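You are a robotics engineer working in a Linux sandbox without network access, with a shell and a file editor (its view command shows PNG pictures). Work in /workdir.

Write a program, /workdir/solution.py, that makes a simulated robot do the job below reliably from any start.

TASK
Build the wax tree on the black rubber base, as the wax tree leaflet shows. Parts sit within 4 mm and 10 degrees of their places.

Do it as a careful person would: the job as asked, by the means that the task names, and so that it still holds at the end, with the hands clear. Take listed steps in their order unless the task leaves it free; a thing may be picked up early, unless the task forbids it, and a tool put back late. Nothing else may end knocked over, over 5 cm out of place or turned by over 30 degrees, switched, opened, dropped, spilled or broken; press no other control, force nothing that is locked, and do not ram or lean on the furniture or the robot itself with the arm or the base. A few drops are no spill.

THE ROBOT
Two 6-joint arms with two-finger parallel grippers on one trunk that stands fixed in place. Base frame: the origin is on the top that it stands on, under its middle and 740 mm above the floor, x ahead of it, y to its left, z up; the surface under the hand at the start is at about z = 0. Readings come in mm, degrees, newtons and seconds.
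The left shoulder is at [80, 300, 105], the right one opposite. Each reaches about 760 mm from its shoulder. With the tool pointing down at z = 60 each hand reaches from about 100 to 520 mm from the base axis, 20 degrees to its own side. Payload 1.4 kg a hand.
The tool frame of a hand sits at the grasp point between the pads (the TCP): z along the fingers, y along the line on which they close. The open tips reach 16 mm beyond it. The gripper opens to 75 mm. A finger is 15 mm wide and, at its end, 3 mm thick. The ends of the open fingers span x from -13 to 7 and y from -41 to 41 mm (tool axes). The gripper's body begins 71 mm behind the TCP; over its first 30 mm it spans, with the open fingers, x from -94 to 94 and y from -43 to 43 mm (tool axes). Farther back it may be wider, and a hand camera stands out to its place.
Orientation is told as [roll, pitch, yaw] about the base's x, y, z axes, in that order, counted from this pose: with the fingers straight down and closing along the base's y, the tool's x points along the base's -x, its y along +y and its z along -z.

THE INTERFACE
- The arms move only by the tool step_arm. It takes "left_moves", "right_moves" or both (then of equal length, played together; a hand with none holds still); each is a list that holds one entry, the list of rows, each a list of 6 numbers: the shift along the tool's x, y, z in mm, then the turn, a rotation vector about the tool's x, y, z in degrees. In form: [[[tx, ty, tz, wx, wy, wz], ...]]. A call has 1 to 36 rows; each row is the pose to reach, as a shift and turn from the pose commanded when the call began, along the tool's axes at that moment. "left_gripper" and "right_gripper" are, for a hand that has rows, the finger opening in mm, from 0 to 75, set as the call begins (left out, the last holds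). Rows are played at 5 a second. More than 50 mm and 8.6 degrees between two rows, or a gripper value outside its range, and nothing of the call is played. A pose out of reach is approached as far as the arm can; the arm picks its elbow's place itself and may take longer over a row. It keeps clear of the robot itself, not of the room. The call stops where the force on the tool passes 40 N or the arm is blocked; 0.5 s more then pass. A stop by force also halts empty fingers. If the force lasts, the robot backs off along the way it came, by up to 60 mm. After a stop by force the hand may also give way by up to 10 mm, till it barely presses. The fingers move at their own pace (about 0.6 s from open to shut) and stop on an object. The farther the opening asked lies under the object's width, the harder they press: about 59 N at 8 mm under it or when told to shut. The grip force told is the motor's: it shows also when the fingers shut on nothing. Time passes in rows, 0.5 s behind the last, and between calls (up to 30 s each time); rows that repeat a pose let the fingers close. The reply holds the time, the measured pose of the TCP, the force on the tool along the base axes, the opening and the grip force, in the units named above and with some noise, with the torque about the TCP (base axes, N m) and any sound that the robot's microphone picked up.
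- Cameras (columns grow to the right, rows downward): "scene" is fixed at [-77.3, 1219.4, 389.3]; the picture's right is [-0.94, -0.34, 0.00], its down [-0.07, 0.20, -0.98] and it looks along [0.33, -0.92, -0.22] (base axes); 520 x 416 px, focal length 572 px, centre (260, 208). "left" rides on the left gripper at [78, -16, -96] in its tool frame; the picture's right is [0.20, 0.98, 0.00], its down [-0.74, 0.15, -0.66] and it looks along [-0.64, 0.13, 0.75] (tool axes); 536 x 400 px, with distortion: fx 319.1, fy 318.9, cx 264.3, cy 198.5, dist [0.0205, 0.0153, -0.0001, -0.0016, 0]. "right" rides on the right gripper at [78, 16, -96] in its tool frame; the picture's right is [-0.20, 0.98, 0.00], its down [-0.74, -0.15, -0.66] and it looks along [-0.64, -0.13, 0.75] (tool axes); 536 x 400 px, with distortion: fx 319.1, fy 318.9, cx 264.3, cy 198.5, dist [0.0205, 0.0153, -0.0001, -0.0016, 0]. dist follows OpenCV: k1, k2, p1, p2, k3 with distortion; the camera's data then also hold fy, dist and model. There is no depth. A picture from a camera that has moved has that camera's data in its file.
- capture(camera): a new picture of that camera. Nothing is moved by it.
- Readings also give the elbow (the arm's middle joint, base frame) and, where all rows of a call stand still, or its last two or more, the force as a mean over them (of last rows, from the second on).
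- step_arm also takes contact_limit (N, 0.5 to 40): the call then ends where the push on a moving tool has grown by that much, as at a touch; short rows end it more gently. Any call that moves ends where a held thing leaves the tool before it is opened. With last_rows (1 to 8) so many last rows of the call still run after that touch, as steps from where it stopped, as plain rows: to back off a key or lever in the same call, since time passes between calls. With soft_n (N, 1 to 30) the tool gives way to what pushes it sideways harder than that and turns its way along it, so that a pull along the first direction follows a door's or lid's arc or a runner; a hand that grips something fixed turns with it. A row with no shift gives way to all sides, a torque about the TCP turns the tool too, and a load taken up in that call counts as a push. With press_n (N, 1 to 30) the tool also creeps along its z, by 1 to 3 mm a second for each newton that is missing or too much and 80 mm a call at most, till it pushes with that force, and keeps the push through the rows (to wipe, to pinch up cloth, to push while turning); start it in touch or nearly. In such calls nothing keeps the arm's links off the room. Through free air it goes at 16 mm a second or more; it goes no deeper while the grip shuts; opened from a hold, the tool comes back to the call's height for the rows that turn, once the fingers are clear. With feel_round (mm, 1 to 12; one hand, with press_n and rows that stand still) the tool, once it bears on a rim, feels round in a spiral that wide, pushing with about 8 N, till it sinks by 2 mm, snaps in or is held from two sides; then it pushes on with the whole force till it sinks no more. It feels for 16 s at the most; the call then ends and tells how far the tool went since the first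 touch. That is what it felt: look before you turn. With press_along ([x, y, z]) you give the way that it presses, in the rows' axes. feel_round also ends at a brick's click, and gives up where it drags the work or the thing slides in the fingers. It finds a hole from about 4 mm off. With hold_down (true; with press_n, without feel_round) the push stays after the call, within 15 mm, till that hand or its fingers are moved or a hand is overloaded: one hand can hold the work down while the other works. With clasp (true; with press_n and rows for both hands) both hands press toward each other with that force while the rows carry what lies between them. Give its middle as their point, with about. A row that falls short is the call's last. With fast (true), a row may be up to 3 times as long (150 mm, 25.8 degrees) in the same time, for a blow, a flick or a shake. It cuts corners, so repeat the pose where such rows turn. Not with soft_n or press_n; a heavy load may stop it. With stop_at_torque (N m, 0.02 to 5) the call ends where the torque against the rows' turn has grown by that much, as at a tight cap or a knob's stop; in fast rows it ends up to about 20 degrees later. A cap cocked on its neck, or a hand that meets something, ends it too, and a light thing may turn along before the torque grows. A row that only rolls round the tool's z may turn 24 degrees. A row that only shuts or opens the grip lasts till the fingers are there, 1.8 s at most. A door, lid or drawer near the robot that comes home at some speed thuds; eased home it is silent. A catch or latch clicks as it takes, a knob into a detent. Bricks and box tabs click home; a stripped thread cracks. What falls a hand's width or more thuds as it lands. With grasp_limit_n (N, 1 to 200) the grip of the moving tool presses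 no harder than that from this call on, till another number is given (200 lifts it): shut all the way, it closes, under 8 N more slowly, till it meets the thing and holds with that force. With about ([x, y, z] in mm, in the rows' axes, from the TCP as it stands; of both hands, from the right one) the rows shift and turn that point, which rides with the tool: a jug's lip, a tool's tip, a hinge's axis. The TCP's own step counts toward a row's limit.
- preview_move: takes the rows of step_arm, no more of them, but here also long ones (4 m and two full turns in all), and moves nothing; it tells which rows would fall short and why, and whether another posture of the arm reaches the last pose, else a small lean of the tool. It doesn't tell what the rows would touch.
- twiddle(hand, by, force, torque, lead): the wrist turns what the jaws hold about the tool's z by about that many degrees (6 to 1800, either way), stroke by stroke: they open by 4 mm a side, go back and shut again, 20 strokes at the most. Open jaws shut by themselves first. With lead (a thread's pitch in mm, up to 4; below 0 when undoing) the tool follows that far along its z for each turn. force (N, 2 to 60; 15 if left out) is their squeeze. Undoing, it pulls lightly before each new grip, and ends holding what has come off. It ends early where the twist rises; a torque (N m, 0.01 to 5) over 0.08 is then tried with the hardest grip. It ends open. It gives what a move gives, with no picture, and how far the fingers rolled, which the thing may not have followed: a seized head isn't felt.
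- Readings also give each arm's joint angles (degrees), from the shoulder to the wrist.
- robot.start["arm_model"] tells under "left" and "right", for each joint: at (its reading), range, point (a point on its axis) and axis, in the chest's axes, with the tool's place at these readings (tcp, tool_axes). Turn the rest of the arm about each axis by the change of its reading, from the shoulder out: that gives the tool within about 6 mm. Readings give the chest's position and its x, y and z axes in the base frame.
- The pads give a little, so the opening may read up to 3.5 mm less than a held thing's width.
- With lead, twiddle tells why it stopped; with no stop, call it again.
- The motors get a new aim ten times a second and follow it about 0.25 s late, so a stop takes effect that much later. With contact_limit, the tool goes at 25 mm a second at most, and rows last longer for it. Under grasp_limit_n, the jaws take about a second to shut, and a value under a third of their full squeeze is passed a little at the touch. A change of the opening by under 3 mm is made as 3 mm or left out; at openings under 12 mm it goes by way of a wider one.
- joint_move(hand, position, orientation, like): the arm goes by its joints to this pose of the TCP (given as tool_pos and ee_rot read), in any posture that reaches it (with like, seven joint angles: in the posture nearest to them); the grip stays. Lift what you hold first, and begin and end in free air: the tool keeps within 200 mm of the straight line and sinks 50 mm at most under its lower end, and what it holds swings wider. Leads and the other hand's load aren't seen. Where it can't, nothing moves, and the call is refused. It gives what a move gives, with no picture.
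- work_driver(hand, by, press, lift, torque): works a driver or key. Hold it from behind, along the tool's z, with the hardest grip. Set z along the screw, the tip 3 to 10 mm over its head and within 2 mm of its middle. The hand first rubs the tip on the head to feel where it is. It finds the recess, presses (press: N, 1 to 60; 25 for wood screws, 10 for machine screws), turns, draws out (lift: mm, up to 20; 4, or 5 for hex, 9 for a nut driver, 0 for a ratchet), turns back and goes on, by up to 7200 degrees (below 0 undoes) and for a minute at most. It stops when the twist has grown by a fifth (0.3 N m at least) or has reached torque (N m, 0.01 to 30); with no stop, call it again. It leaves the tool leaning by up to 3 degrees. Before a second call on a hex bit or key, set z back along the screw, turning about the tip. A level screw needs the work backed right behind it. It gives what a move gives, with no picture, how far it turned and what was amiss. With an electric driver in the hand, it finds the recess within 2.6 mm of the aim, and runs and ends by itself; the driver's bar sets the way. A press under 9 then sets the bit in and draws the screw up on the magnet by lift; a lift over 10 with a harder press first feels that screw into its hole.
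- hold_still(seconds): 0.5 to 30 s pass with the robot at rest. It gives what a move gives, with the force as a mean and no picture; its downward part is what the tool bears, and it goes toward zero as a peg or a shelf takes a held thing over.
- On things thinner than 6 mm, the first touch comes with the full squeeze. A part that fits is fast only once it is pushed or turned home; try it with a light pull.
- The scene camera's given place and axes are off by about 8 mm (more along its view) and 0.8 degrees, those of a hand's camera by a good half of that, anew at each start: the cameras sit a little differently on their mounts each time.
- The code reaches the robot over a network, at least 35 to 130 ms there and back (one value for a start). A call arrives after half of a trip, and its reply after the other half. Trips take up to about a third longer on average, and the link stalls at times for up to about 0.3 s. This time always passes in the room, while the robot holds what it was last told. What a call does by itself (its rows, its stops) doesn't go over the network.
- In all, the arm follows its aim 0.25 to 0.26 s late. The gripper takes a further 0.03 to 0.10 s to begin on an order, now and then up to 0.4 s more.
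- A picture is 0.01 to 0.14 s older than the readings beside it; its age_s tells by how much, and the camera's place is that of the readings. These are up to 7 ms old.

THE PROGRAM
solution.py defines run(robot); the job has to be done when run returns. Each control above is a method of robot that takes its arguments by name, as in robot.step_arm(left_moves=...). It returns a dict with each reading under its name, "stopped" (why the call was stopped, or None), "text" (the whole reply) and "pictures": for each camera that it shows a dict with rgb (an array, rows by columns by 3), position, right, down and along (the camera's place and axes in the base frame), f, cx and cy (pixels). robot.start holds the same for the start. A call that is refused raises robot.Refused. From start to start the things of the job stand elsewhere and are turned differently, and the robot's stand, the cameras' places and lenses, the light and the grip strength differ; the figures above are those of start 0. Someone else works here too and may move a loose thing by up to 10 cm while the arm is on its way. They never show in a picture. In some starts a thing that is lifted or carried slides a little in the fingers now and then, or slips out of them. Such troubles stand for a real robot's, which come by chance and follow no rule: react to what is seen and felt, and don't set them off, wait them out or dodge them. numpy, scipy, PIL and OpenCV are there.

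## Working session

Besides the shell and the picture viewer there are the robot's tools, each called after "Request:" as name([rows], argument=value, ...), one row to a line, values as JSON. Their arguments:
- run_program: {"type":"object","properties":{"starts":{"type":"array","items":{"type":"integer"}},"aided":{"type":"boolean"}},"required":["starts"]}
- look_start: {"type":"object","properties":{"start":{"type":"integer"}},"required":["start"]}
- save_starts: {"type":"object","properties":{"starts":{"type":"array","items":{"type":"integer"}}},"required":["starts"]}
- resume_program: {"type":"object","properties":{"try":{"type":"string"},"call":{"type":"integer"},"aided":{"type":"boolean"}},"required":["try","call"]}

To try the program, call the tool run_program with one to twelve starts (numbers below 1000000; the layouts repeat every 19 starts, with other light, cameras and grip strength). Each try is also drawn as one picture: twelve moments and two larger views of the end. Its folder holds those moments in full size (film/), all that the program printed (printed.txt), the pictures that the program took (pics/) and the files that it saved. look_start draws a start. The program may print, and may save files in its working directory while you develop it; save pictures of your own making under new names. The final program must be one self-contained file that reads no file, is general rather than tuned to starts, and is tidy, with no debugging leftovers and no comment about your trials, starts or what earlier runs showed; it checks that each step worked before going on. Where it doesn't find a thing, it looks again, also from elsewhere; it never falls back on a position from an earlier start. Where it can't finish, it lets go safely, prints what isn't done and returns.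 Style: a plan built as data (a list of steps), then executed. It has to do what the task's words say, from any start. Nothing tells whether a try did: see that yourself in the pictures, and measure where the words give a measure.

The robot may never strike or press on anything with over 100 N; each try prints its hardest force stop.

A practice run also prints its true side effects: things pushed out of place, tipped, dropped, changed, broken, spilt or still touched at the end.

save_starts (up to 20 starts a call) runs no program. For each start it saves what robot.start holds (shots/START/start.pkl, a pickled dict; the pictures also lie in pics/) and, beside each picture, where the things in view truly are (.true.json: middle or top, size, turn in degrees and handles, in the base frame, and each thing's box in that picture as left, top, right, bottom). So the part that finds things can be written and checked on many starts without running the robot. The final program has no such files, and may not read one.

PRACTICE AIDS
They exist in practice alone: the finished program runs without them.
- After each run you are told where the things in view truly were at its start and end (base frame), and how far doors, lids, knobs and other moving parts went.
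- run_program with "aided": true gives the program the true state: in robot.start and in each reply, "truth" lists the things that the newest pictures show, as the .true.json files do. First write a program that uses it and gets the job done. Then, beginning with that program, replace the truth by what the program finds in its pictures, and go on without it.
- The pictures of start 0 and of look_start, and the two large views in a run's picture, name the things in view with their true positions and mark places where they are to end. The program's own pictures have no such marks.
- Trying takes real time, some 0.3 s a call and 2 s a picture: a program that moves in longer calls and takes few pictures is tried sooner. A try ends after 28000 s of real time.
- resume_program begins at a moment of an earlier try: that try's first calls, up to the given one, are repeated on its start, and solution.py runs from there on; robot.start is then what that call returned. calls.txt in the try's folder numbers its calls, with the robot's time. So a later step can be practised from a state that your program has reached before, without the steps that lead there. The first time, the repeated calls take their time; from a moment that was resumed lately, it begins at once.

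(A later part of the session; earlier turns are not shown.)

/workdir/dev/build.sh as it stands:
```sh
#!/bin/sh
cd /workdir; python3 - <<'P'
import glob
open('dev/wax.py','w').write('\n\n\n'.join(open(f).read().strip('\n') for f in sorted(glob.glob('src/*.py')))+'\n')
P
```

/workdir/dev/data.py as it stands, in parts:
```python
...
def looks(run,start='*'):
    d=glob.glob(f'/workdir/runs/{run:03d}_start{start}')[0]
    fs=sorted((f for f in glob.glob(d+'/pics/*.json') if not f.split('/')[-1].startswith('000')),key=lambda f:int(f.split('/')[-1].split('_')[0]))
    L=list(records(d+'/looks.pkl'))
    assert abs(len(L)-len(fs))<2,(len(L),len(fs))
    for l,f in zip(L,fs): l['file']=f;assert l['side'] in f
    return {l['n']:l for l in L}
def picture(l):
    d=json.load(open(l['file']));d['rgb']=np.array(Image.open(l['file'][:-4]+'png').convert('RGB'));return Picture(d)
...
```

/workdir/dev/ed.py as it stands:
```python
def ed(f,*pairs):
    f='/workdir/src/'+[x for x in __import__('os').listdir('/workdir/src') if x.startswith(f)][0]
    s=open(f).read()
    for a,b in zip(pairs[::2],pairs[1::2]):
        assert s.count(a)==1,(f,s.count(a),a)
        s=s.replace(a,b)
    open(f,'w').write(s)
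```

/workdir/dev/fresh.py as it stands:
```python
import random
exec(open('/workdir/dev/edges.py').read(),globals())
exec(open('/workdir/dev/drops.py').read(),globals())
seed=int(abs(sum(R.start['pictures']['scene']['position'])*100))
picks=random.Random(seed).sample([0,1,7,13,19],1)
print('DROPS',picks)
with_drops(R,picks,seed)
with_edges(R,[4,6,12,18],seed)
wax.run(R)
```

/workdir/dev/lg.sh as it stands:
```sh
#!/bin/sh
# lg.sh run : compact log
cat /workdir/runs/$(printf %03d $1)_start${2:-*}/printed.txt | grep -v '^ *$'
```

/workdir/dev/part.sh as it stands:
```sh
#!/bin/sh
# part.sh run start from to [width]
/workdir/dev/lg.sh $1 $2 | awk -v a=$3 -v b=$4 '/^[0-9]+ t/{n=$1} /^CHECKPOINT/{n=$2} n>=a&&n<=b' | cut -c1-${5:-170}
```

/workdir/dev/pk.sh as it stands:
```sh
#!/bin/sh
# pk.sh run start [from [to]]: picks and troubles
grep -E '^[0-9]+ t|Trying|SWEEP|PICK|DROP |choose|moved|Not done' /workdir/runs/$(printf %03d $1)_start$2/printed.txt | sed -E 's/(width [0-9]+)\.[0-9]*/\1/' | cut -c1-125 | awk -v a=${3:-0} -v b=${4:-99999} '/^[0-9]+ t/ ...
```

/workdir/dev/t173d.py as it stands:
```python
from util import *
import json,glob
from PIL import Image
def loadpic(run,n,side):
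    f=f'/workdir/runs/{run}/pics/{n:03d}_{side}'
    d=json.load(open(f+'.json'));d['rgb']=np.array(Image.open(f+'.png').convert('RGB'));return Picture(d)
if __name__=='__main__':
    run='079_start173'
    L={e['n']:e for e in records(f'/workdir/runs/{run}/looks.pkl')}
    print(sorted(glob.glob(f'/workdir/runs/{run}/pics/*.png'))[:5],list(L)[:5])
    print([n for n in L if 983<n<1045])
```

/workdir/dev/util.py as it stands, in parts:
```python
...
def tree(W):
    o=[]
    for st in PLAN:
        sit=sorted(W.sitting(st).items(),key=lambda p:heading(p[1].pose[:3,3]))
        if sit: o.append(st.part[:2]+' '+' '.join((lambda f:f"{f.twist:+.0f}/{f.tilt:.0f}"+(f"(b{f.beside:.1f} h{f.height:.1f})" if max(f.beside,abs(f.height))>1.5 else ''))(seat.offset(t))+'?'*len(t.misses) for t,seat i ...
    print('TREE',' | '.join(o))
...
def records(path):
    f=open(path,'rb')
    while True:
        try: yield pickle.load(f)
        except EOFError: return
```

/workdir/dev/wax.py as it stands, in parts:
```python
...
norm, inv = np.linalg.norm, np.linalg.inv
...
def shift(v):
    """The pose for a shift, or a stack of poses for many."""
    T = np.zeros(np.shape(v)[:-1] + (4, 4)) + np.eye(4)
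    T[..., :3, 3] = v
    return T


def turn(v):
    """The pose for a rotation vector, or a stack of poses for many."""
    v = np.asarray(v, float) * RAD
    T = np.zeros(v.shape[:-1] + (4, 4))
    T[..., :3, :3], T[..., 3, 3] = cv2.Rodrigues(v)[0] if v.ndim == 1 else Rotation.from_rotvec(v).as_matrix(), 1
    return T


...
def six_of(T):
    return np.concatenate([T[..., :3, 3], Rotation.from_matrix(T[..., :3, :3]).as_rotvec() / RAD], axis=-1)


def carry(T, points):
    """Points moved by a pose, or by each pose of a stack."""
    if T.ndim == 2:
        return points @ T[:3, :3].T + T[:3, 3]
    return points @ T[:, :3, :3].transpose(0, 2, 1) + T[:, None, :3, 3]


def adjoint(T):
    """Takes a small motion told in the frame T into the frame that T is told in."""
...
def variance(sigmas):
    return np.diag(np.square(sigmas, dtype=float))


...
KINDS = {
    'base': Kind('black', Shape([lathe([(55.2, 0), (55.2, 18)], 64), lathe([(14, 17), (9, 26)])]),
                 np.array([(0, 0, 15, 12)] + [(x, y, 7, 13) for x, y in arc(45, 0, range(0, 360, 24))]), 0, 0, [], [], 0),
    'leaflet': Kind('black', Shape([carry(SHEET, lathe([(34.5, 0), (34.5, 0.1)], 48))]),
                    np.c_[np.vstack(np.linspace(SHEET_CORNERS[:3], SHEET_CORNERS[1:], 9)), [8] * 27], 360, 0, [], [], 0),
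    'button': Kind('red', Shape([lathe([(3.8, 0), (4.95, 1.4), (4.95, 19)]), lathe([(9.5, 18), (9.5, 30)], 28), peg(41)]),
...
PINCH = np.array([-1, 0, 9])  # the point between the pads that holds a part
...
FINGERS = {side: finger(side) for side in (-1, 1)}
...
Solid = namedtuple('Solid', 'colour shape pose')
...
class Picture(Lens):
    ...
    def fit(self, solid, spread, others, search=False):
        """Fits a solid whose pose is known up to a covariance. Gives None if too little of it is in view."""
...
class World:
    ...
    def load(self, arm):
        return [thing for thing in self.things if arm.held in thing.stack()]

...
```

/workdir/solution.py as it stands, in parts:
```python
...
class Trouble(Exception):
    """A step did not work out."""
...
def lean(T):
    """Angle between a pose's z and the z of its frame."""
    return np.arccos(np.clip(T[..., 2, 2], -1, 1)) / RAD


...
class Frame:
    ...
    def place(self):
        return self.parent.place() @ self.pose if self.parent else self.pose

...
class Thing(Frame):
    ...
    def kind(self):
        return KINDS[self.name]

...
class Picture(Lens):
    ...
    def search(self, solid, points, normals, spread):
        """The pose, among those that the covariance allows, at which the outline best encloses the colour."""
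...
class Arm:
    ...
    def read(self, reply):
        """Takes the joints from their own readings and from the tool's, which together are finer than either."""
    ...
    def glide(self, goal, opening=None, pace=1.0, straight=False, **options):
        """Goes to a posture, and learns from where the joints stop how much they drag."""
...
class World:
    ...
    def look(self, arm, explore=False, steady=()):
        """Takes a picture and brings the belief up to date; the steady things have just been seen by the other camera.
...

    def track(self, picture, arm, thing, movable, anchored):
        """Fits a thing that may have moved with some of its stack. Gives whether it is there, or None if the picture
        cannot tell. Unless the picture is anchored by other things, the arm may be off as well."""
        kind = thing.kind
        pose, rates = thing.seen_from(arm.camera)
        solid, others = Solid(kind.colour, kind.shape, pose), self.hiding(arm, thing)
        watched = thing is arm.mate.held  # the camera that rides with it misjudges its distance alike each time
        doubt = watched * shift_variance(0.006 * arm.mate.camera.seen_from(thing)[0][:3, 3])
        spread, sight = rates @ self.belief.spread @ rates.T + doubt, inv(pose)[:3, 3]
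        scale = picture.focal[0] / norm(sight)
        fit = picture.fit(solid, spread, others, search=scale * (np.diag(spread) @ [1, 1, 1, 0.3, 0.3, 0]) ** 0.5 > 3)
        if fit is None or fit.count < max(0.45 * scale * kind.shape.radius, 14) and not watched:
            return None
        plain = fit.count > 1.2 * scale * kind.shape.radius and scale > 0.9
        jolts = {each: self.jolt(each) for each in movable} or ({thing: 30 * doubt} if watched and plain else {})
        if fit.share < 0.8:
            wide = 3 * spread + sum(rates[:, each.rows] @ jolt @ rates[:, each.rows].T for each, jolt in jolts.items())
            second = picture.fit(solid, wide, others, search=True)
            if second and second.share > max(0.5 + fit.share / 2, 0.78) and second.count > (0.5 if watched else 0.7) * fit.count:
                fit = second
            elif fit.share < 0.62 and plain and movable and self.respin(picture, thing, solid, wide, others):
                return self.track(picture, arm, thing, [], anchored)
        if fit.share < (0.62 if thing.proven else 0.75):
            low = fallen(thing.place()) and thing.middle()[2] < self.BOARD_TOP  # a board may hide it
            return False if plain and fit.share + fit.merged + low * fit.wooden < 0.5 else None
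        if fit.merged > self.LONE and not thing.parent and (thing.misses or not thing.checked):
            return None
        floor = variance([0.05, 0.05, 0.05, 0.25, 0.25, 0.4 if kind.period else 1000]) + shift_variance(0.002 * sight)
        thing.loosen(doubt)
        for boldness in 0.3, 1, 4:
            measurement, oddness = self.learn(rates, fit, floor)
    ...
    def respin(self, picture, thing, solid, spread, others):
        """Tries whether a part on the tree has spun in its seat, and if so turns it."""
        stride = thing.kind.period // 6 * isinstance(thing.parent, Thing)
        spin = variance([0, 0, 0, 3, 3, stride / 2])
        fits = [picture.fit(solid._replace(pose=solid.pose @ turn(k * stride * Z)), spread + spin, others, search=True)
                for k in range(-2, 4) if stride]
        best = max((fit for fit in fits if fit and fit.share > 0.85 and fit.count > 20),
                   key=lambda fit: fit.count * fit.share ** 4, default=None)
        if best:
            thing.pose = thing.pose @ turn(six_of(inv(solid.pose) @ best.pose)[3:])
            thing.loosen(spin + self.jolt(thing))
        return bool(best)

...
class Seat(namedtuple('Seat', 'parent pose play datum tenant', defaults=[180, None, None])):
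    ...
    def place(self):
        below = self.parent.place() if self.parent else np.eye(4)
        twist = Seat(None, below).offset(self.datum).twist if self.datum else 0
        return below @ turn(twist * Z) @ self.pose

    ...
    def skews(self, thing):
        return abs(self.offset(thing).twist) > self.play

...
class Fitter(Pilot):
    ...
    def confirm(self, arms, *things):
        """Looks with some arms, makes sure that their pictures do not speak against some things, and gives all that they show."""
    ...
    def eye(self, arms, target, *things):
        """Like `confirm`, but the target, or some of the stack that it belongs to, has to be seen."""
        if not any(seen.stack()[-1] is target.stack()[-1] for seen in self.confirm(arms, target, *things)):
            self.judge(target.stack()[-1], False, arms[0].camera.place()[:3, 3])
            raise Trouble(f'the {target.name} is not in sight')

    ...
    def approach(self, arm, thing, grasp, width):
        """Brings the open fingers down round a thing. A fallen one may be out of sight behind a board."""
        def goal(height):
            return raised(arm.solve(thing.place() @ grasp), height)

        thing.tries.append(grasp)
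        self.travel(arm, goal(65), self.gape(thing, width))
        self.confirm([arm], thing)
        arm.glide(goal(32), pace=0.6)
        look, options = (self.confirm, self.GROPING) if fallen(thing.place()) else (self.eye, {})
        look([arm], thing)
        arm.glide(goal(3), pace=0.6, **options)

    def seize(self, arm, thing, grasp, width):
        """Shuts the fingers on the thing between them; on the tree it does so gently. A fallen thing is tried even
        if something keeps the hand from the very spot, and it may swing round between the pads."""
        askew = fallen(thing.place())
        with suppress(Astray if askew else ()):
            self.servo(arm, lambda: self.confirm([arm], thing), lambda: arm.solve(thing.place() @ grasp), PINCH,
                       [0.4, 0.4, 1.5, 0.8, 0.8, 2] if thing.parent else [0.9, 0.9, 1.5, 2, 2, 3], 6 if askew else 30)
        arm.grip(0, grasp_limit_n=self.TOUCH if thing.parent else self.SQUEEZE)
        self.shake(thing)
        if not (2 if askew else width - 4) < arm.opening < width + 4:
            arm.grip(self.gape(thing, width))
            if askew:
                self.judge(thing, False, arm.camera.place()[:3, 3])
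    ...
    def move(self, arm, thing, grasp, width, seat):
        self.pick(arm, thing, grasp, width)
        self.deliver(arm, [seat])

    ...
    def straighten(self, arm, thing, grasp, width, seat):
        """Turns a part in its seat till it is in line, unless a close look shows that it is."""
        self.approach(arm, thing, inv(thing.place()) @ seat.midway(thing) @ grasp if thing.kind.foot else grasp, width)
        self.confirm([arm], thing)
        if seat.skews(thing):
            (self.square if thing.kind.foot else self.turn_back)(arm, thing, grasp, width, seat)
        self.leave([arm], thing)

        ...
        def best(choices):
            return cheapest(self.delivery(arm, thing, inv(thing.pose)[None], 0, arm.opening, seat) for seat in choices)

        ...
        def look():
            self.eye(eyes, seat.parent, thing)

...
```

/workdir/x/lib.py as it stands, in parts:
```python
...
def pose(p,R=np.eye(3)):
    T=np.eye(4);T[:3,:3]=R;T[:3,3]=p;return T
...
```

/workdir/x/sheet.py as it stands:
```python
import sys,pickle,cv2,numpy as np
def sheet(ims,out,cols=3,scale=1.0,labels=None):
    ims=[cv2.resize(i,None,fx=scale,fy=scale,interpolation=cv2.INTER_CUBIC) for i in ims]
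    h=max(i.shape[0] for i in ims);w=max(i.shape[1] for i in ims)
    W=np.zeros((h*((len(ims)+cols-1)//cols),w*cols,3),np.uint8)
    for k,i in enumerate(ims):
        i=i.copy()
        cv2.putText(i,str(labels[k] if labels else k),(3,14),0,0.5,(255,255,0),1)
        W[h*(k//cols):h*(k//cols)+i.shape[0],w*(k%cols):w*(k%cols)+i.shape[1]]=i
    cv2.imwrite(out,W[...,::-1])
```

```bash
cd /workdir && cat > dev/st71.py <<'EOF'
from util import *
import glob
tot=0;none=0
for f in sorted(glob.glob('/workdir/runs/0[78][0-9]_*/looks.pkl')):
    if int(f.split('/')[3][:3])<74: continue
    cur=None;segs=[]
    for r in records(f):
        T,op=r['tools'][r['side']=='left'];P=carry(T,PINCH);w=carry(r['cam'],P)
        if op>36 or w[2]<50: continue
        c=[(norm(carry(M,25*Z)-P),n,v) for n,M,v,m in r['things'] if n in('ring','crescent','drop','star')]
        if not c or min(c,key=lambda c:c[0])[0]>8 or 8.6<op<16 : continue
        _,n,v=min(c,key=lambda c:c[0])
        if n!='drop' and 16<=op<20: continue
        if cur is None or r['n']-cur[1]>12: cur=[r['n'],r['n'],n,op,''];segs.append(cur)
        if abs(op-cur[3])<1.5: cur[1]=r['n'];cur[4]+={True:'+',False:'X',None:'.'}[v]
    segs=[s for s in segs if len(s[4])>2]
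    tot+=len(segs);none+=sum('+' not in s[4] for s in segs)
    for s in segs:
        if 'X' in s[4] or '+' not in s[4]: print(f.split('/')[3],*s)
print(tot,none)
EOF
cd dev; OMP_NUM_THREADS=1 python st71.py; ls ../runs/083_start160/pics | sed -n '1,3p'; ls *.py | grep -i "replay\|rp" 
```

```text
076_start160 259 316 ring 7.6 .X+++++++.++++++++
076_start162 1292 1308 star 5.3 +X++++
076_start163 932 956 drop 5.2 .........
076_start167 1043 1055 drop 5.4 .....
076_start168 400 442 ring 7.7 ++.+++++++++++X
076_start168 471 496 ring 7.7 .X++++++
080_start173 1355 1373 drop 16.0 X+++
082_start170 1117 1129 drop 5.2 .....
082_start173 326 338 ring 7.6 .....
082_start175 861 870 crescent 5.7 ....
082_start178 564 579 crescent 5.8 ......
083_start160 327 356 ring 7.6 .XXXXXXXX
083_start160 439 460 ring 7.9 .X+XXX.X
083_start160 527 542 ring 7.6 X+++++
083_start160 977 1021 crescent 20.8 XXX.XXXXXXX.XXX.
083_start164 696 705 crescent 5.7 ....
083_start165 739 777 crescent 5.5 +...X+++.+.
592 9
000_left.json
000_left.png
000_right.json
```

```bash
cd /workdir && sed -n 1,195p src/e_picture.py | sed -n 48,195p; ls runs/083_start160/pics | wc -l;  ls runs/083_start160/pics | sed -n '360,366p'; cat dev/pp.py; grep -l "Picture(" dev/*.py | tail -5
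```

```text
def grown(mask, pixels):
    return cv2.dilate(mask, cv2.getStructuringElement(cv2.MORPH_ELLIPSE, (2 * pixels + 1,) * 2))


def sample(image, pixels):
    return cv2.remap(image, pixels.astype(np.float32), None, cv2.INTER_LINEAR, borderMode=cv2.BORDER_REPLICATE)


class Picture(Lens):
    """A picture in which solids, posed in the camera's frame, are fitted by their outlines."""

    FEWEST = 7  # points of an outline

    def __init__(self, data):
        super().__init__(data)
        tints = unit(data['rgb'][::8, ::8].reshape(-1, 3) + 1.0) * 3 ** 0.5
        greys = tints[np.argsort(np.ptp(tints, axis=1))[:len(tints) * 3 // 4]]
        self.rgb = (data['rgb'] / np.median(greys, axis=0)).astype(np.float32)
        hue, saturation, value = cv2.split(cv2.cvtColor(cv2.GaussianBlur(self.rgb, (0, 0), 0.7), cv2.COLOR_RGB2HSV))
        chroma = saturation * value
        self.grey = chroma < 0.22 * value
        self.wood = np.float32(~self.grey & (np.abs(hue - 27) < 12))
        self.likeness = {'black': -4 * np.log(value + 10)}
        self.masks = {'black': np.float32((value < 0.42 * np.percentile(value[::4, ::4], 70)) & (chroma < 16))}
        for colour, (hues, (pale, full)) in COLOURS.items():
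            by_hue = np.interp(range(361), hues, (0, 1, 1, 0), period=360).astype(np.float32)[hue.astype(int)]
            self.likeness[colour] = by_hue * np.clip((chroma / (value + 8) - pale) / (full - pale), 0, 1)
            self.masks[colour] = np.float32(self.likeness[colour] > 0.55)

    def contour(self, solid, others):
        """The points of a solid's outline, in its own frame, that stand out clearly, and their normals."""
        colour, shape, pose = solid
        grazing = 0.4 * (colour == 'blue')  # from low down, the top of a ring looks grey
        points, normals = shape.outline(inv(pose)[:3, 3], (2 + shape.radius / 50) / self.focal[0], grazing)
        seen = carry(pose, points)
        keep = np.flatnonzero((seen[:, 2] > 25) & self.shows(self.pixels(seen), 5))
        for other in [solid] + others:
            sight, outward = unit(seen[keep]), normals[keep] @ pose[:3, :3].T / self.focal[0]
            rays = unit(np.vstack([sight + pixels * outward for pixels in (0.3, 2.5, -2)]))
            eye = inv(other.pose)
            reach = other.shape.hit(eye[:3, 3], rays @ eye[:3, :3].T).reshape(3, -1)
            hidden = (reach < norm(seen[keep], axis=1)).any(0) & (other is not solid)
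            blends = np.isfinite(reach[:2]).any(0) & (other.colour == colour)
            keep = keep[~hidden & ~blends]
        return points[keep], normals[keep]

    def project(self, pose, points, normals):
        """Pixels and normals of outline points, and how far each moves along its normal as the solid moves."""
        seen = carry(pose, points)
        pixels = self.pixels(seen)
        outward = unit(self.pixels(seen + 0.1 * normals @ pose[:3, :3].T) - pixels)
        scaled = outward * self.focal
        slope = np.c_[scaled, -(scaled * seen[:, :2]).sum(1) / seen[:, 2]] / seen[:, 2:] @ pose[:3, :3]
        return pixels, outward, np.c_[slope, np.cross(points, slope) * RAD]

    def edges(self, colour, pixels, outward, reach):
        """How far along each normal the colour ends, and whether it does so within reach."""
        def profile(image, start, steps):
            return sample(image, pixels[:, None] + outward[:, None] * (start[:, None] + steps)[..., None])

        steps = np.arange(-reach - 2, reach + 2.1, 0.5)
        middles, start = steps[2:-2], np.zeros(len(pixels))
        if colour == 'black':
            inside = -np.sqrt(profile(self.rgb, start, steps).mean(2)) / 5
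        else:
            inside = profile(self.likeness[colour], start, steps)
        drop = inside[:, :-4] - inside[:, 4:]
        offset, found = middles[(drop * (2 * reach + 1 - np.abs(middles))).argmax(1)], drop.max(1) > 0.18
        steps = np.arange(-2.5, 2.6, 0.5)
        for _ in range(2):
            colours = profile(self.rgb, offset, steps)
            colours *= (colours / (colours.mean((1, 2), keepdims=True) + 1)) ** 0.4 / 1.4  # blur favours the bright side
            if colour == 'yellow':  # in shade it differs from wood and red wax by little but its hue
                hue = unit(np.cross(colours[:, 0].mean(0), np.ones(3)))
                colours += 2 * colours @ np.outer(hue, hue)
            if colour != 'black':
                colours -= 0.8 * colours.mean(2, keepdims=True)
            contrast = colours[:, 0] - colours[:, -1]
            fall = np.maximum(((colours[:, :-2] - colours[:, 2:]) * unit(contrast)[:, None]).sum(2), 0) ** 3 + 1e-6
            offset = offset + fall @ steps[1:-1] / fall.sum(1)
        return offset + (0.15 if colour == 'black' else 0.07), found & (norm(contrast, axis=1) > 12)

    def search(self, solid, points, normals, spread):
        """The pose, among those that the covariance allows, at which the outline best encloses the colour."""
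        pixels, outward, rates = self.project(solid.pose, points, normals)
        drift = np.stack([self.pixels(carry(solid.pose @ motion(step), points)) - pixels for step in np.eye(6)])
        few = slice(None, None, 1 + len(points) // 90)
        root = np.linalg.cholesky(spread)
        doubt = norm(rates @ root, axis=1).mean()
        draws = np.random.default_rng(0).normal(size=(1500, 6))
        draws[0] = 0
        best = np.zeros(6)
        for scale, count in (1.3, 1500), (0.5, 600), (0.2, 300), (0.1, 200):
            blur = np.clip(doubt * scale / 6, 0.8, 5)
            mask = cv2.GaussianBlur(self.likeness[solid.colour], (0, 0), blur)
            tried = best + scale * draws[:count]
            moved = pixels[few] + np.tensordot(tried @ root.T, drift[:, few], 1)
            step = (1 + blur) * outward[few]
            score = np.clip(sample(mask, moved - step) - sample(mask, moved + step), -0.5, 1).mean(1)
            best = tried[np.argmax(score - 0.004 * (tried ** 2).sum(1))]
        return solid.pose @ motion(root @ best)

    def fit(self, solid, spread, others, search=False):
        """Fits a solid whose pose is known up to a covariance. Gives None if too little of it is in view."""
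        spread = spread + 1e-6 * np.eye(6)
        prior, pose = inv(spread), solid.pose
        points, normals = self.contour(solid, others)
        if search and len(points) >= self.FEWEST:
            pose = self.search(solid, points, normals, spread)
        traced = solid.pose
        for reach in (5, 4, 3, 2, 2) if search else (4, 3, 2):
            if np.abs(six_of(inv(traced) @ pose)).max() > 2:
                traced = pose
                points, normals = self.contour(solid._replace(pose=pose), others)
            if len(points) < self.FEWEST:
                return None
            pixels, outward, rates = self.project(pose, points, normals)
            offset, found = self.edges(solid.colour, pixels, outward, reach)
            weight = found / (1 + (offset / (0.12 * reach ** 2)) ** 2) / 0.5 ** 2
            rates, gone = np.c_[rates, np.ones(len(rates))], six_of(inv(solid.pose) @ pose)
            table = (rates.T * weight) @ np.c_[rates, offset + rates[:, :6] @ gone]
            table = table[:6] - np.outer(table[:6, 6], table[6]) / (table[6, 6] + 0.15 ** -2)  # edges share a bias
            information, pull = table[:, :6], table[:, 7]
            step = np.linalg.solve(information + prior, pull)
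            pose = solid.pose @ motion(step)
        hits = found & (np.abs(offset - rates[:, :6] @ (step - gone)) < 1)
        shaded = (sample(self.rgb, (pixels - 2 * outward)[None])[0].max(1) < 40) & (solid.colour != 'black')
        sides = np.stack([pixels - outward, pixels + 3 * outward])
        green = (sample(self.masks['green'], sides) > 0.5).all(0) & (solid.colour == 'green')
        wood = sample(self.wood, (pixels - outward)[None])[0] > 0.5
        share = hits.mean() / (1 - min(np.mean(shaded & ~hits), 0.2))
        return Fit(pose, information, pull, share, len(points), np.mean(green & ~hits), np.mean(wood & ~hits))

    def match(self, solid, evidence, box):
        """Slides a solid's silhouette over a box of the picture. Gives the best score, up to 1, and that shift."""
        silhouette = self.paint([solid])
        x, y, width, height = cv2.boundingRect(silhouette)
        left, top, box_width, box_height, area = box
        if not 0.35 * area < cv2.countNonZero(silhouette) < 2.5 * area:
            return 0, np.zeros(2)
        inside = np.pad(silhouette[y:y + height, x:x + width], 4)
        rim = grown(inside, 4) - grown(inside, 1)
        kernel = (inside / inside.sum() - rim / rim.sum()).astype(np.float32)
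        size = np.maximum([box_width, box_height], [width, height]) + np.abs([box_width - width, box_height - height]) + 16
        corner = np.array([left + box_width // 2, top + box_height // 2]) - size // 2
        window = cv2.warpAffine(evidence, np.c_[np.eye(2), -corner], tuple(size.tolist()))
        _, score, _, at = cv2.minMaxLoc(cv2.matchTemplate(window, kernel, cv2.TM_CCORR))
        return score, corner + at + 4 - (x, y)
1736
1223_left.png
1224_right.json
1224_right.png
1226_left.json
1226_left.png
1227_right.json
1227_right.png
import sys,glob,cv2
sys.path.insert(0,'/workdir/x')
from sheet import sheet
# usage: pp.py run:start cols scale a-b[:step] ...
r,s=sys.argv[1].split(':')
run=glob.glob(f'/workdir/runs/{int(r):03d}_start{s}')[0]
allf={(int(f.split('/')[-1].split('_')[0]),f.split('_')[-1][:-4]):f for f in glob.glob(run+'/pics/*.png')}
ns=[]
for a in sys.argv[4:]:
    a,st=(a.split(':')+['1'])[:2]
    lo,hi=(a.split('-')*2)[:2];ns+=[n for n in sorted(allf) if int(lo)<=n[0]<=int(hi)][::int(st)]
sheet([cv2.resize(cv2.imread(allf[n])[...,::-1],(536,400)) for n in ns],'/workdir/v/a.png',int(sys.argv[2]),float(sys.argv[3]),[str(n) for n in ns])
dev/t12.py
dev/t173d.py
dev/t9.py
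dev/t_stem.py
dev/wax.py
```

```bash
cd /workdir && grep -n "Picture(" -B3 -A3 dev/t173d.py | head -30; ls runs/083_start160/pics | grep -E "^33[3-9]"; python -c "
import json;print(json.load(open('/workdir/runs/083_start160/pics/000_left.json')))"; sed -n 95,156p src/d_belief.py
```

```text
3-from PIL import Image
4-def loadpic(run,n,side):
5-    f=f'/workdir/runs/{run}/pics/{n:03d}_{side}'
6:    d=json.load(open(f+'.json'));d['rgb']=np.array(Image.open(f+'.png').convert('RGB'));return Picture(d)
7-if __name__=='__main__':
8-    run='079_start173'
9-    L={e['n']:e for e in records(f'/workdir/runs/{run}/looks.pkl')}
333_left.json
333_left.png
336_left.json
336_left.png
{'position': [320.3, 278.4, 214.1], 'right': [-0.2083, 0.978, -0.0123], 'down': [0.7441, 0.1667, 0.6469], 'along': [0.6347, 0.1257, -0.7625], 'f': 319.1, 'cx': 264.3, 'cy': 198.5, 'fy': 318.9, 'dist': [0.0205, 0.0153, -0.0001, -0.0016, 0], 'model': 'radial', 'age_s': 0.084}
        """Takes the joints' readings after a move."""
        load = weight_torque(joints) / STIFFNESS + aim - joints
        self.joints, self.causes[1], self.causes[2] = joints, load, np.tanh(load / 0.3)
        self.errors[3] = 0
        chance, spread = self.rows[18:], self.belief.spread
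        spread[chance] = 0
        spread[:, chance] = 0
        self.loosen(variance(np.r_[[0.015] * 6, [0] * 12, self.CHANCE]))
        self.pose = forward(joints + self.offset())[0]
        self.effect = np.tile(jacobian(joints + self.offset()), 4) * self.causes.ravel()


class Thing(Frame):
    """A part of the kit. It lies loose, rides on a tool, or sits on another thing."""

    APART = np.cos(13 * RAD)

    def __init__(self, belief, name, pose, spread):
        super().__init__(belief, None, pose, spread)
        self.name = name
        self.sights, self.misses = [], []  # directions, well apart, in which it was seen, and has been missed since
        self.tries = []  # the tool's poses on it in which a hand has set out to take it

    @property
    def kind(self):
        return KINDS[self.name]

    @property
    def checked(self):
        return len(self.sights) > 1

    @property
    def proven(self):
        return self.parent is not None or self.checked

    def note(self, directions, eye):
        way = unit(self.middle() - eye)
        if all(way @ before < self.APART for before in directions):
            directions.append(way)

    def stack(self):
        """This thing and those that it sits on."""
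        return [self] + (self.parent.stack() if isinstance(self.parent, Thing) else [])

    def come_to_rest(self):
        """Notes that a part of the trunk, left alone, stands straight on the axis of what bears it."""
        straight, which = shift(self.pose[2, 3] * Z) @ turn(heading(self.pose[:3, 0]) * Z), [0, 1, 3, 4]
        self.belief.measure(np.eye(len(self.belief.spread))[self.rows[which]], six_of(inv(self.pose) @ straight)[which],
                            variance([0.5, 0.5, 0.7, 0.7]))

    def lie_flat(self):
        """Notes that a pattern that lies on its face on the table has its edges level, which its outline hardly tells."""
        if self.kind.foot and not self.parent and abs(heel(self.pose)) > 55 and self.middle()[2] < 7:
            roll = -np.arctan(self.pose[2, 0] / self.pose[2, 1]) / RAD
            self.loosen(variance([0, 0, 0, 0, 0, roll]))
            self.belief.measure(np.eye(len(self.belief.spread))[self.rows[5:]], [roll], variance([0.7]))

    def middle(self):
        return carry(self.place(), self.kind.shape.middle)

    def balls(self):
        return np.c_[carry(self.place(), self.kind.balls[:, :3]), self.kind.balls[:, 3]]
```

```bash
cd /workdir/dev && cat > t72.py <<'EOF'
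from util import *
from t173d import loadpic
import os
for run,a,b in [('083_start160',334,357),('083_start160',439,461),('083_start160',527,532),('083_start160',977,1000),('076_start160',259,270),('076_start168',471,482),('083_start165',739,777)]:
  for r in records(f'/workdir/runs/{run}/looks.pkl'):
    if not a<=r['n']<=b: continue
    T,op=r['tools'][r['side']=='left'];P=carry(T,PINCH)
    if op>36: continue
    d,n,M,v=min([(norm(carry(M,25*Z)-P),n,M,v) for n,M,v,m in r['things']],key=lambda c:c[0])
    if v is not False: continue
    pic=loadpic(run,r['n']-1 if os.path.exists(f"/workdir/runs/{run}/pics/{r['n']-1:03d}_{r['side']}.png") else r['n'],r['side']) if any(os.path.exists(f"/workdir/runs/{run}/pics/{r['n']-k:03d}_{r['side']}.png") for k in (0,1)) else loadpic(run,r['n']-2,r['side'])
    others=[Solid('black',s,Tt@shift(sd*o/2*Y)) for Tt,o in r['tools'] for sd,s in FINGERS.items()]+[Solid(KINDS[k].colour,KINDS[k].shape,N) for k,N,*_ in r['things'] if N is not M and norm(N[:3,3]-M[:3,3])<150]
    hinge=inv(M)@T@shift(PINCH)@turn(90*X);A=adjoint(hinge)
    o=[]
    for k in range(-3,4):
        f=pic.fit(Solid(KINDS[n].colour,KINDS[n].shape,M@hinge@turn(12*k*Z)@inv(hinge)),A@variance([1.5,1.5,.5,2,2,6])@A.T,others,search=True)
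        o.append(f"{f.share:.2f}/{f.count}/{six_of(inv(M@hinge)@f.pose@hinge)[5]:+.0f}" if f else '-')
    print(run,r['n'],n,*o)
EOF
OMP_NUM_THREADS=1 python t72.py
```

```text
Traceback (most recent call last):
  File "/workdir/dev/t72.py", line 11, in <module>
    pic=loadpic(run,r['n']-1 if os.path.exists(f"/workdir/runs/{run}/pics/{r['n']-1:03d}_{r['side']}.png") else r['n'],r['side']) if any(os.path.exists(f"/workdir/runs/{run}/pics/{r['n']-k:03d}_{r['side']}.png") for k in (0,1)) else loadpic(run,r['n']-2,r['side'])
                                                                                                                                                                                                                                         ~~~~~~~^^^^^^^^^^^^^^^^^^^^^^^^
  File "/workdir/dev/t173d.py", line 6, in loadpic
    d=json.load(open(f+'.json'));d['rgb']=np.array(Image.open(f+'.png').convert('RGB'));return Picture(d)
                ~~~~^^^^^^^^^^^
FileNotFoundError: [Errno 2] No such file or directory: '/workdir/runs/083_start160/pics/333_right.json'
```

```bash
cd /workdir; ls runs/083_start160/pics | grep png | sort -n | awk -F_ '$1>320&&$1<365' | tr '\n' ' '; ls runs/083_start160/pics | grep png | sort -n | grep right | tr '\n' ' ' | cut -c1-900; cat dev/resume_plain.py; cat dev/job.txt; cat dev/devsol.py
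```

```text
322_left.png 324_left.png 327_left.png 329_left.png 331_left.png 333_left.png 336_left.png 343_left.png 345_left.png 347_right.png 349_left.png 352_left.png 354_left.png 356_left.png 358_left.png 360_left.png 363_left.png 000_right.png 004_right.png 035_right.png 037_right.png 042_right.png 054_right.png 057_right.png 060_right.png 062_right.png 065_right.png 067_right.png 088_right.png 091_right.png 095_right.png 098_right.png 101_right.png 104_right.png 107_right.png 111_right.png 115_right.png 119_right.png 123_right.png 146_right.png 149_right.png 152_right.png 155_right.png 159_right.png 163_right.png 192_right.png 195_right.png 198_right.png 201_right.png 204_right.png 207_right.png 210_right.png 214_right.png 218_right.png 246_right.png 249_right.png 252_right.png 255_right.png 258_right.png 261_right.png 264_right.png 267_right.png 270_right.png 274_right.png 278_right.png 347_right.png 365_right.png 374_right.png 377_right.png 380_right.png 383_right.png 386_right.png 389_right.png 392_right.png 395_right.png 400_right.png 403_right.png 407_right.png 483_right.png 486_right.png 489_right.png 493_
import os,glob
st=os.getcwd().split('start')[-1] if 'start' in os.getcwd() else None
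print('CWD',os.getcwd())
J=eval(open('/workdir/dev/job.txt').read())
key=min(J,key=lambda j:abs(float([l for l in open(f'/workdir/runs/{j[0]}/calls.txt') if l.startswith(f'{j[1]} ')][0].split()[1])-R.start['time_s']))
W,_=load(f'/workdir/runs/{key[0]}/ck_{key[1]}.pkl',R)
step=W.plan[key[2]-1];n0=len(W.sitting(step));oadv=Builder.advance
def adv(s,steps):
    if len(s.sitting(step))>=n0+key[3] and not any(a.held for a in s.arms): tree(s);raise SystemError('enough')
    return oadv(s,steps)
Builder.advance=adv
go(W,key[2],key[2])
[('080_start173',923,7,3,1)]
import sys; sys.path.insert(0,'/workdir/dev')
from util import *
import traceback
def go(W,first,last=8):
    for count in range(first,last+1):
        if not W.do(W.plan[:count]): break
    W.persist(W.withdraw,4)
    print('Not done',[s.title for s in W.plan if not W.holds(s)])
def run(robot):
    R=Rec(robot);instrument(R)
    try:
        if robot.start['time_s']>0: exec(open('/workdir/dev/resume.py').read(),dict(globals(),R=R))
        else: exec(open('/workdir/dev/fresh.py').read(),dict(globals(),R=R))
    except Exception: traceback.print_exc(file=sys.stdout)
    print('\n'*60+' '*3000)
```

```bash
cd /workdir/dev && cat > e70.py <<'EOF'
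from ed import ed
ed('g_', '''            elif fit.share < 0.62 and plain and movable and self.respin(picture, thing, solid, wide, others):
                return self.track(picture, arm, thing, [], anchored)
''', '''            elif fit.share < 0.62 and plain and may_spin and self.respin(picture, thing, solid, wide, others):
                return self.track(picture, arm, thing, [], anchored, spun=True)
''', '''    def track(self, picture, arm, thing, movable, anchored):
''', '''    def track(self, picture, arm, thing, movable, anchored, spun=False):
''', '''        if fit.share < 0.8:
            wide =''', '''        may_spin = not spun and (watched or movable and isinstance(thing.parent, Thing))
        if fit.share < 0.8:
            wide =''', '''        """Tries whether a part on the tree has spun in its seat, and if so turns it."""
        stride = thing.kind.period // 6 * isinstance(thing.parent, Thing)
        spin = variance([0, 0, 0, 3, 3, stride / 2])
        fits = [picture.fit(solid._replace(pose=solid.pose @ turn(k * stride * Z)), spread + spin, others, search=True)
                for k in range(-2, 4) if stride]
''', '''        """Tries whether a part has spun in its seat or between the pads, and if so turns it."""
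        hinge, stride = np.eye(4), thing.kind.period // 6
        if isinstance(thing.parent, Tool):
            hinge, stride = inv(thing.pose) @ shift(PINCH) @ turn(90 * X), 12
        spin = adjoint(hinge) @ variance([0, 0, 0, 3, 3, stride / 2]) @ adjoint(hinge).T
        poses = solid.pose @ hinge @ turn(np.outer(range(-2, 4), stride * Z)) @ inv(hinge)
        fits = [picture.fit(solid._replace(pose=pose), spread + spin, others, search=True) for pose in poses if stride]
''', '''            thing.pose = thing.pose @ turn(six_of(inv(solid.pose) @ best.pose)[3:])
''', '''            thing.pose = thing.pose @ hinge @ turn(six_of(inv(solid.pose @ hinge) @ best.pose @ hinge)[3:]) @ inv(hinge)
''')
ed('i_', '''        look([arm], thing)
        arm.glide(goal(3), pace=0.6, **options)
''', '''        look([arm], thing)
        if thing.parent:
            self.straddle(arm, thing, goal)
        else:
            arm.glide(goal(3), pace=0.6, **options)

    def straddle(self, arm, thing, goal):
        """Goes the last bit of the way to a part on the tree. It goes slowly, as the wrist lags in a quick move."""
        level = thing.parent.place()
        for height in 20, 11, 3:
            arm.glide(goal(height), pace=0.1, straight=True)
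            self.confirm([arm], thing)
            if lean(inv(level) @ thing.parent.place()) > 4:
                raise Trouble(f'a finger has landed on the {thing.name}')
''', '''        self.confirm([arm], thing)
        if seat.skews(thing):''', '''        if seat.skews(thing):''')
EOF
python e70.py; cd ..; sh dev/build.sh; echo "[('083_start160',327,3,1,1),('083_start167',464,3,1,1),('082_start175',439,3,1,1)]" > dev/job.txt; cp dev/devsol.py solution.py
cat > dev/st73.py <<'EOF'
import re,glob,numpy as np
D=[]
for f in sorted(glob.glob('/workdir/runs/0[78][0-9]_*/printed.txt')):
    if int(f.split('/')[3][:3])<74: continue
    L=open(f).read().splitlines();name=None
    for i,l in enumerate(L):
        if l.startswith('PICK'): name=l.split()[3].split('(')[0]
        if l.startswith('CHECKPOINT') and name in('ring','crescent','drop'):
            B=L[i-14:i];g=[k for k,b in enumerate(B) if 'glide' in b];gr=[k for k,b in enumerate(B) if 'grip' in b]
            s=[(k,np.array(re.search(r'in seat \[(.*?)\]',b).group(1).split(),float)) for k,b in enumerate(B) if 'in seat' in b]
            if not g or not gr: continue
            a=[v for k,v in s if gr[-1]<k<g[-1]];b=[v for k,v in s if k>g[-1]]
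            if a and b: D.append(np.r_[b[-1][5]-a[-1][5],np.hypot(*(b[-1]-a[-1])[3:5]),a[-1][5],b[-1][5]])
D=np.abs(D);print(len(D),'twist change >3:',(D[:,0]>3).sum(),'>6',(D[:,0]>6).sum(),'tilt change>3',(D[:,1]>3).sum(),'twist>6 before',(D[:,2]>6).sum(),'after',(D[:,3]>6).sum())
EOF
python dev/st73.py
```

```text
705 twist change >3: 17 >6 2 tilt change>3 6 twist>6 before 25 after 12
```

Request:
resume_program(try="083_start160", call=327, aided=true)

```text
start 160: the program ran to its end; ended at 447 s after 8 calls; force stops 0; side effects: wax ring is still touched; picture: runs/084_start160/film.png
truly, at the start (base frame, mm): rubber sprue base middle [377.0, 256.0, 13.0], turned 135.0 degrees; wax sprue button middle [214.0, 349.0, 21.0], turned -143.0 degrees; wax runner wheel middle [358.0, 563.0, 29.0], turned -80.0 degrees; wax ring pattern middle [130.0, 64.0, 24.0], turned -101.0 degrees; wax ring pattern middle [175.0, 56.0, 24.0], turned -101.0 degrees; wax ring pattern middle [220.0, 48.0, 24.0], turned -101.0 degrees; wax ring pattern middle [265.0, 39.0, 24.0], turned -101.0 degrees; wax ring pattern middle [311.0, 31.0, 24.0], turned -101.0 degrees; wax runner wheel middle [140.0, 556.0, 29.0], turned -177.0 degrees; wax crescent pattern middle [139.0, 114.0, 20.0], turned -101.0 degrees; wax crescent pattern middle [184.0, 105.0, 20.0], turned -101.0 degrees; wax crescent pattern middle [229.0, 97.0, 20.0], turned -101.0 degrees; wax crescent pattern middle [275.0, 88.0, 20.0], turned -101.0 degrees; wax crescent pattern middle [320.0, 80.0, 20.0], turned -101.0 degrees; wax runner wheel middle [497.0, 541.0, 29.0], turned -14.0 degrees; wax drop pattern middle [260.0, 413.0, 24.0], turned -89.0 degrees
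truly, at the end (base frame, mm): rubber sprue base middle [377.0, 256.0, 13.0], turned 135.0 degrees; wax sprue button middle [376.0, 256.0, 29.0], turned 138.0 degrees; wax runner wheel middle [358.0, 563.0, 29.0], turned -80.0 degrees; wax ring pattern middle [369.0, 228.0, 116.0], turned -23.0 degrees; wax ring pattern middle [175.0, 56.0, 24.0], turned -101.0 degrees; wax ring pattern middle [403.0, 242.0, 60.0], turned 69.0 degrees; wax ring pattern middle [265.0, 39.0, 24.0], turned -101.0 degrees; wax ring pattern middle [362.0, 284.0, 60.0], turned 28.0 degrees; wax runner wheel middle [378.0, 258.0, 67.0], turned 135.0 degrees; wax crescent pattern middle [139.0, 114.0, 20.0], turned -101.0 degrees; wax crescent pattern middle [184.0, 105.0, 20.0], turned -101.0 degrees; wax crescent pattern middle [229.0, 97.0, 20.0], turned -101.0 degrees; wax crescent pattern middle [275.0, 88.0, 20.0], turned -101.0 degrees; wax crescent pattern middle [320.0, 80.0, 20.0], turned -101.0 degrees; wax runner wheel middle [497.0, 541.0, 29.0], turned -14.0 degrees; wax drop pattern middle [260.0, 413.0, 24.0], turned -89.0 degrees
```

Request:
resume_program(try="083_start167", call=464, aided=true)

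```text
start 167: the program ran to its end; ended at 765 s after 136 calls; force stops 0; side effects: none; picture: runs/085_start167/film.png
truly, at the start (base frame, mm): rubber sprue base middle [361.0, -64.0, 13.0], turned 62.0 degrees; wax sprue button middle [180.0, -46.0, 21.0], turned -107.0 degrees; wax runner wheel middle [169.0, 235.0, 29.0], turned -19.0 degrees; wax ring pattern middle [230.0, -269.0, 24.0], turned -79.0 degrees; wax ring pattern middle [276.0, -260.0, 24.0], turned -79.0 degrees; wax ring pattern middle [321.0, -252.0, 24.0], turned -79.0 degrees; wax ring pattern middle [366.0, -243.0, 24.0], turned -79.0 degrees; wax runner wheel middle [362.0, 285.0, 29.0], turned -110.0 degrees; wax crescent pattern middle [221.0, -219.0, 20.0], turned -79.0 degrees; wax crescent pattern middle [266.0, -211.0, 20.0], turned -79.0 degrees; wax crescent pattern middle [312.0, -203.0, 20.0], turned -79.0 degrees; wax crescent pattern middle [357.0, -194.0, 20.0], turned -79.0 degrees; wax runner wheel middle [521.0, 291.0, 29.0], turned -105.0 degrees; wax drop pattern middle [176.0, 68.0, 24.0], turned -86.0 degrees; wax drop pattern middle [222.0, 70.0, 24.0], turned -86.0 degrees; wax star pattern middle [255.0, -127.0, 8.0], turned -6.0 degrees
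truly, at the end (base frame, mm): rubber sprue base middle [361.0, -64.0, 13.0], turned 62.0 degrees; wax sprue button middle [361.0, -64.0, 29.0], turned 170.0 degrees; wax runner wheel middle [169.0, 235.0, 29.0], turned -19.0 degrees; wax ring pattern middle [344.0, -40.0, 60.0], turned -152.0 degrees; wax ring pattern middle [389.0, -74.0, 60.0], turned -85.0 degrees; wax ring pattern middle [377.0, -38.0, 60.0], turned -31.0 degrees; wax ring pattern middle [361.0, -95.0, 60.0], turned 3.0 degrees; wax ring pattern middle [332.0, -73.0, 60.0], turned 113.0 degrees; wax runner wheel middle [363.0, -62.0, 67.0], turned 144.0 degrees; wax crescent pattern middle [222.0, -219.0, 20.0], turned -79.0 degrees; wax crescent pattern middle [267.0, -211.0, 20.0], turned -79.0 degrees; wax crescent pattern middle [312.0, -202.0, 20.0], turned -79.0 degrees; wax crescent pattern middle [357.0, -194.0, 20.0], turned -79.0 degrees; wax runner wheel middle [521.0, 291.0, 29.0], turned -105.0 degrees; wax drop pattern middle [176.0, 68.0, 24.0], turned -86.0 degrees; wax drop pattern middle [222.0, 70.0, 24.0], turned -86.0 degrees
```

```bash
cd /workdir; grep -v "^ *$" runs/084_start160/printed.txt | tail -22 | cut -c1-160; sh dev/part.sh 85 167 464 484 130; sh dev/pk.sh 85 167; grep TREE runs/085_start167/printed.txt | tail -1
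```

```text
    look()
    ~~~~^^
  File "/workdir/dev/wax.py", line 1943, in look
    self.eye(eyes, seat.parent, thing)
    ~~~~~~~~^^^^^^^^^^^^^^^^^^^^^^^^^^
  File "/workdir/dev/wax.py", line 1722, in eye
    if not any(seen.stack()[-1] is target.stack()[-1] for seen in self.confirm(arms, target, *things)):
                                                                  ~~~~~~~~~~~~^^^^^^^^^^^^^^^^^^^^^^^
  File "/workdir/dev/wax.py", line 1712, in confirm
    verdicts = self.look(arm, steady=seen)
  File "/workdir/dev/util.py", line 76, in look
    notes.clear();before=list(s.things);seen=ol(s,arm,explore,steady)
                                             ~~^^^^^^^^^^^^^^^^^^^^^^
  File "/workdir/dev/wax.py", line 1066, in look
    verdict = self.track(picture, arm, thing, movable, any(verdicts.values()))
  File "/workdir/dev/util.py", line 70, in track
    n=len(notes);r=ot(s,p,arm,t,*a)
                   ~~^^^^^^^^^^^^^^
  File "/workdir/dev/wax.py", line 1158, in track
    return self.track(picture, arm, thing, [], anchored, spun=True)
           ~~~~~~~~~~^^^^^^^^^^^^^^^^^^^^^^^^^^^^^^^^^^^^^^^^^^^^^^
TypeError: instrument.<locals>.track() got an unexpected keyword argument 'spun'
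CHECKPOINT 464
TREE bu -0/0 | wh +1/0 | ri +1/1 +5/8 +5/8 +3/7
choose cost 20  7.2 s
PICK 464 right ring(323.2,-72.5,41.2 y115 l7.9 e14 m0) width 6 tilt 10
   !! 465 ["right joints allow a turn about the tool's z of: [20.0, -220.0]"]
      glide right [34. 17. 80. 83. -2. 96.] err [-0.04 -0.19 -0.08  0.09 -0.16  0.14] [326. -74. 143.] F [-0.7  0.1  1.2]
466 t634.5 look r wh0.95/128/1 ba0.99/76/1 ri0.98/61/3 ri0.98/50/2 ri1.00/44/4 ri0.97/59/2 st0.97/61/2 le1.00/71/1 cr1.00/44/3 cr0
      glide right [34. 19. 86. 78. -2. 96.] err [ 0.08 -0.4   0.41  0.07 -0.26  0.11] [325. -75. 110.] F [-1.1 -0.1 -0.7]
468 t636.7 look r wh0.98/155/1 ba0.99/68/1 ri0.99/77/1 ri0.98/56/4 ri0.83/58/4 ri1.00/86/2 st0.99/67/2 le1.00/42/0 cr1.00/51/3 cr0
      glide right [34. 19. 88. 75. -2. 96.] err [ 0.17 -0.04 -0.08  0.15 -0.27  0.13] [326. -74.  98.] F [0.5 0.7 1.2]
470 t639.2 look r wh0.96/171/1 ba0.99/74/1 ri0.98/85/1 ri0.98/58/5 ri0.87/63/4 ri1.00/91/1 st0.97/73/1 le1.00/36/1 cr1.00/51/4 cr0
      glide right [34. 19. 90. 73. -2. 96.] err [ 0.27 -0.2  -0.29  0.29 -0.39  0.15] [326. -73.  91.] F [0.2 1.1 0.1]
472 t641.5 look r wh0.96/167/1 ba1.00/83/2 ri0.95/102/1 ri1.00/66/7 ri0.84/64/4 ri0.98/101/1 st0.96/71/2 le1.00/32/1 cr1.00/39/2 c
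      glide right [34. 19. 92. 71. -2. 96.] err [ 0.2  -0.12  0.35 -0.07 -0.05  0.18] [324. -73.  80.] F [-0.9  0.1 -0.2]
474 t643.8 look r wh0.97/183/1 ba1.00/89/1 ri0.98/124/3 ri0.97/69/6 ri0.76/68/9 ri0.99/110/2 st0.93/73/2 le1.00/24/1 cr0.97/37/3 c
475 t643.8 look r wh0.96/185/0 ba1.00/88/1 ri0.97/126/2 ri0.97/67/5 ri0.74/68/10 ri1.00/110/1 st0.93/74/1 le1.00/24/1 cr0.95/38/1 
      error [ 4.25 -0.34 -1.36  0.39 -0.23 -0.06]
      nudge [ 0.    0.32 -0.    0.   -0.27  1.66] got [ 0.12  0.32  0.03  0.01 -0.36  1.98]
477 t646.0 look r wh0.98/175/1 ba1.00/88/1 ri0.94/122/3 ri0.99/77/3 ri0.80/64/2 ri1.00/115/1 st0.96/71/2 le1.00/22/0 cr1.00/62/3 c
      grip (0,) 7.7 39.5
479 t648.4 look r wh0.98/194/1 ba0.99/88/2 ri0.97/119/2 0.96/70/202 ri0.96/70/17 ri*0.91/35/5 0.99/108/836 0.99/108/95 ri0.99/108/
      grip (0,) 7.7 39.1
      glide right [ 39.  18.  93.  70. -10. 103.] err [-0.07  0.15 -0.   -0.03  0.18  0.04] [322. -71.  78.] F [-0.1 -0.5 -0.3]
      glide right [ 39.  17.  81.  83. -10. 103.] err [-0.02  0.17 -0.04 -0.19 -0.01 -0.08] [323. -69. 132.] F [ 0.1  0.3 -0.2]
483 t654.2 look r wh0.94/147/22 ba0.97/63/9 ri*0.90/49/8 0.96/103/444 0.96/103/41 ri0.96/103/11 0.95/60/69 ri0.95/60/9 0.97/70/302
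in hand [-0.26 -0.31  0.09 -1.07  0.47  0.89]
      glide right [37. 10. 85. 79. -7. 53.] err [-0.13 -0.06  0.15 -0.27  0.11  0.27] [ 295. -102.  157.] F [0.1 0.7 0.5]
      glide right [35. 21. 77. 73. -7. 29.] err [ 0.12 -0.03 -0.18 -0.    0.07  0.28] [351. -91. 132.] F [0.6 0.7 0.4]
PICK 464 right ring(323.2,-72.5,41.2 y115 l7.9 e14 m0) width 6 tilt 10 20 7.2
PICK 525 right ring(139.2,-142.0,2.0 y-178 l84.2 e5 m0) width 22 tilt 57 47 7.0
TREE bu -0/0 | wh +3/0 | ri -8/7 +3/3 +3/1 +22/7 +3/7
```

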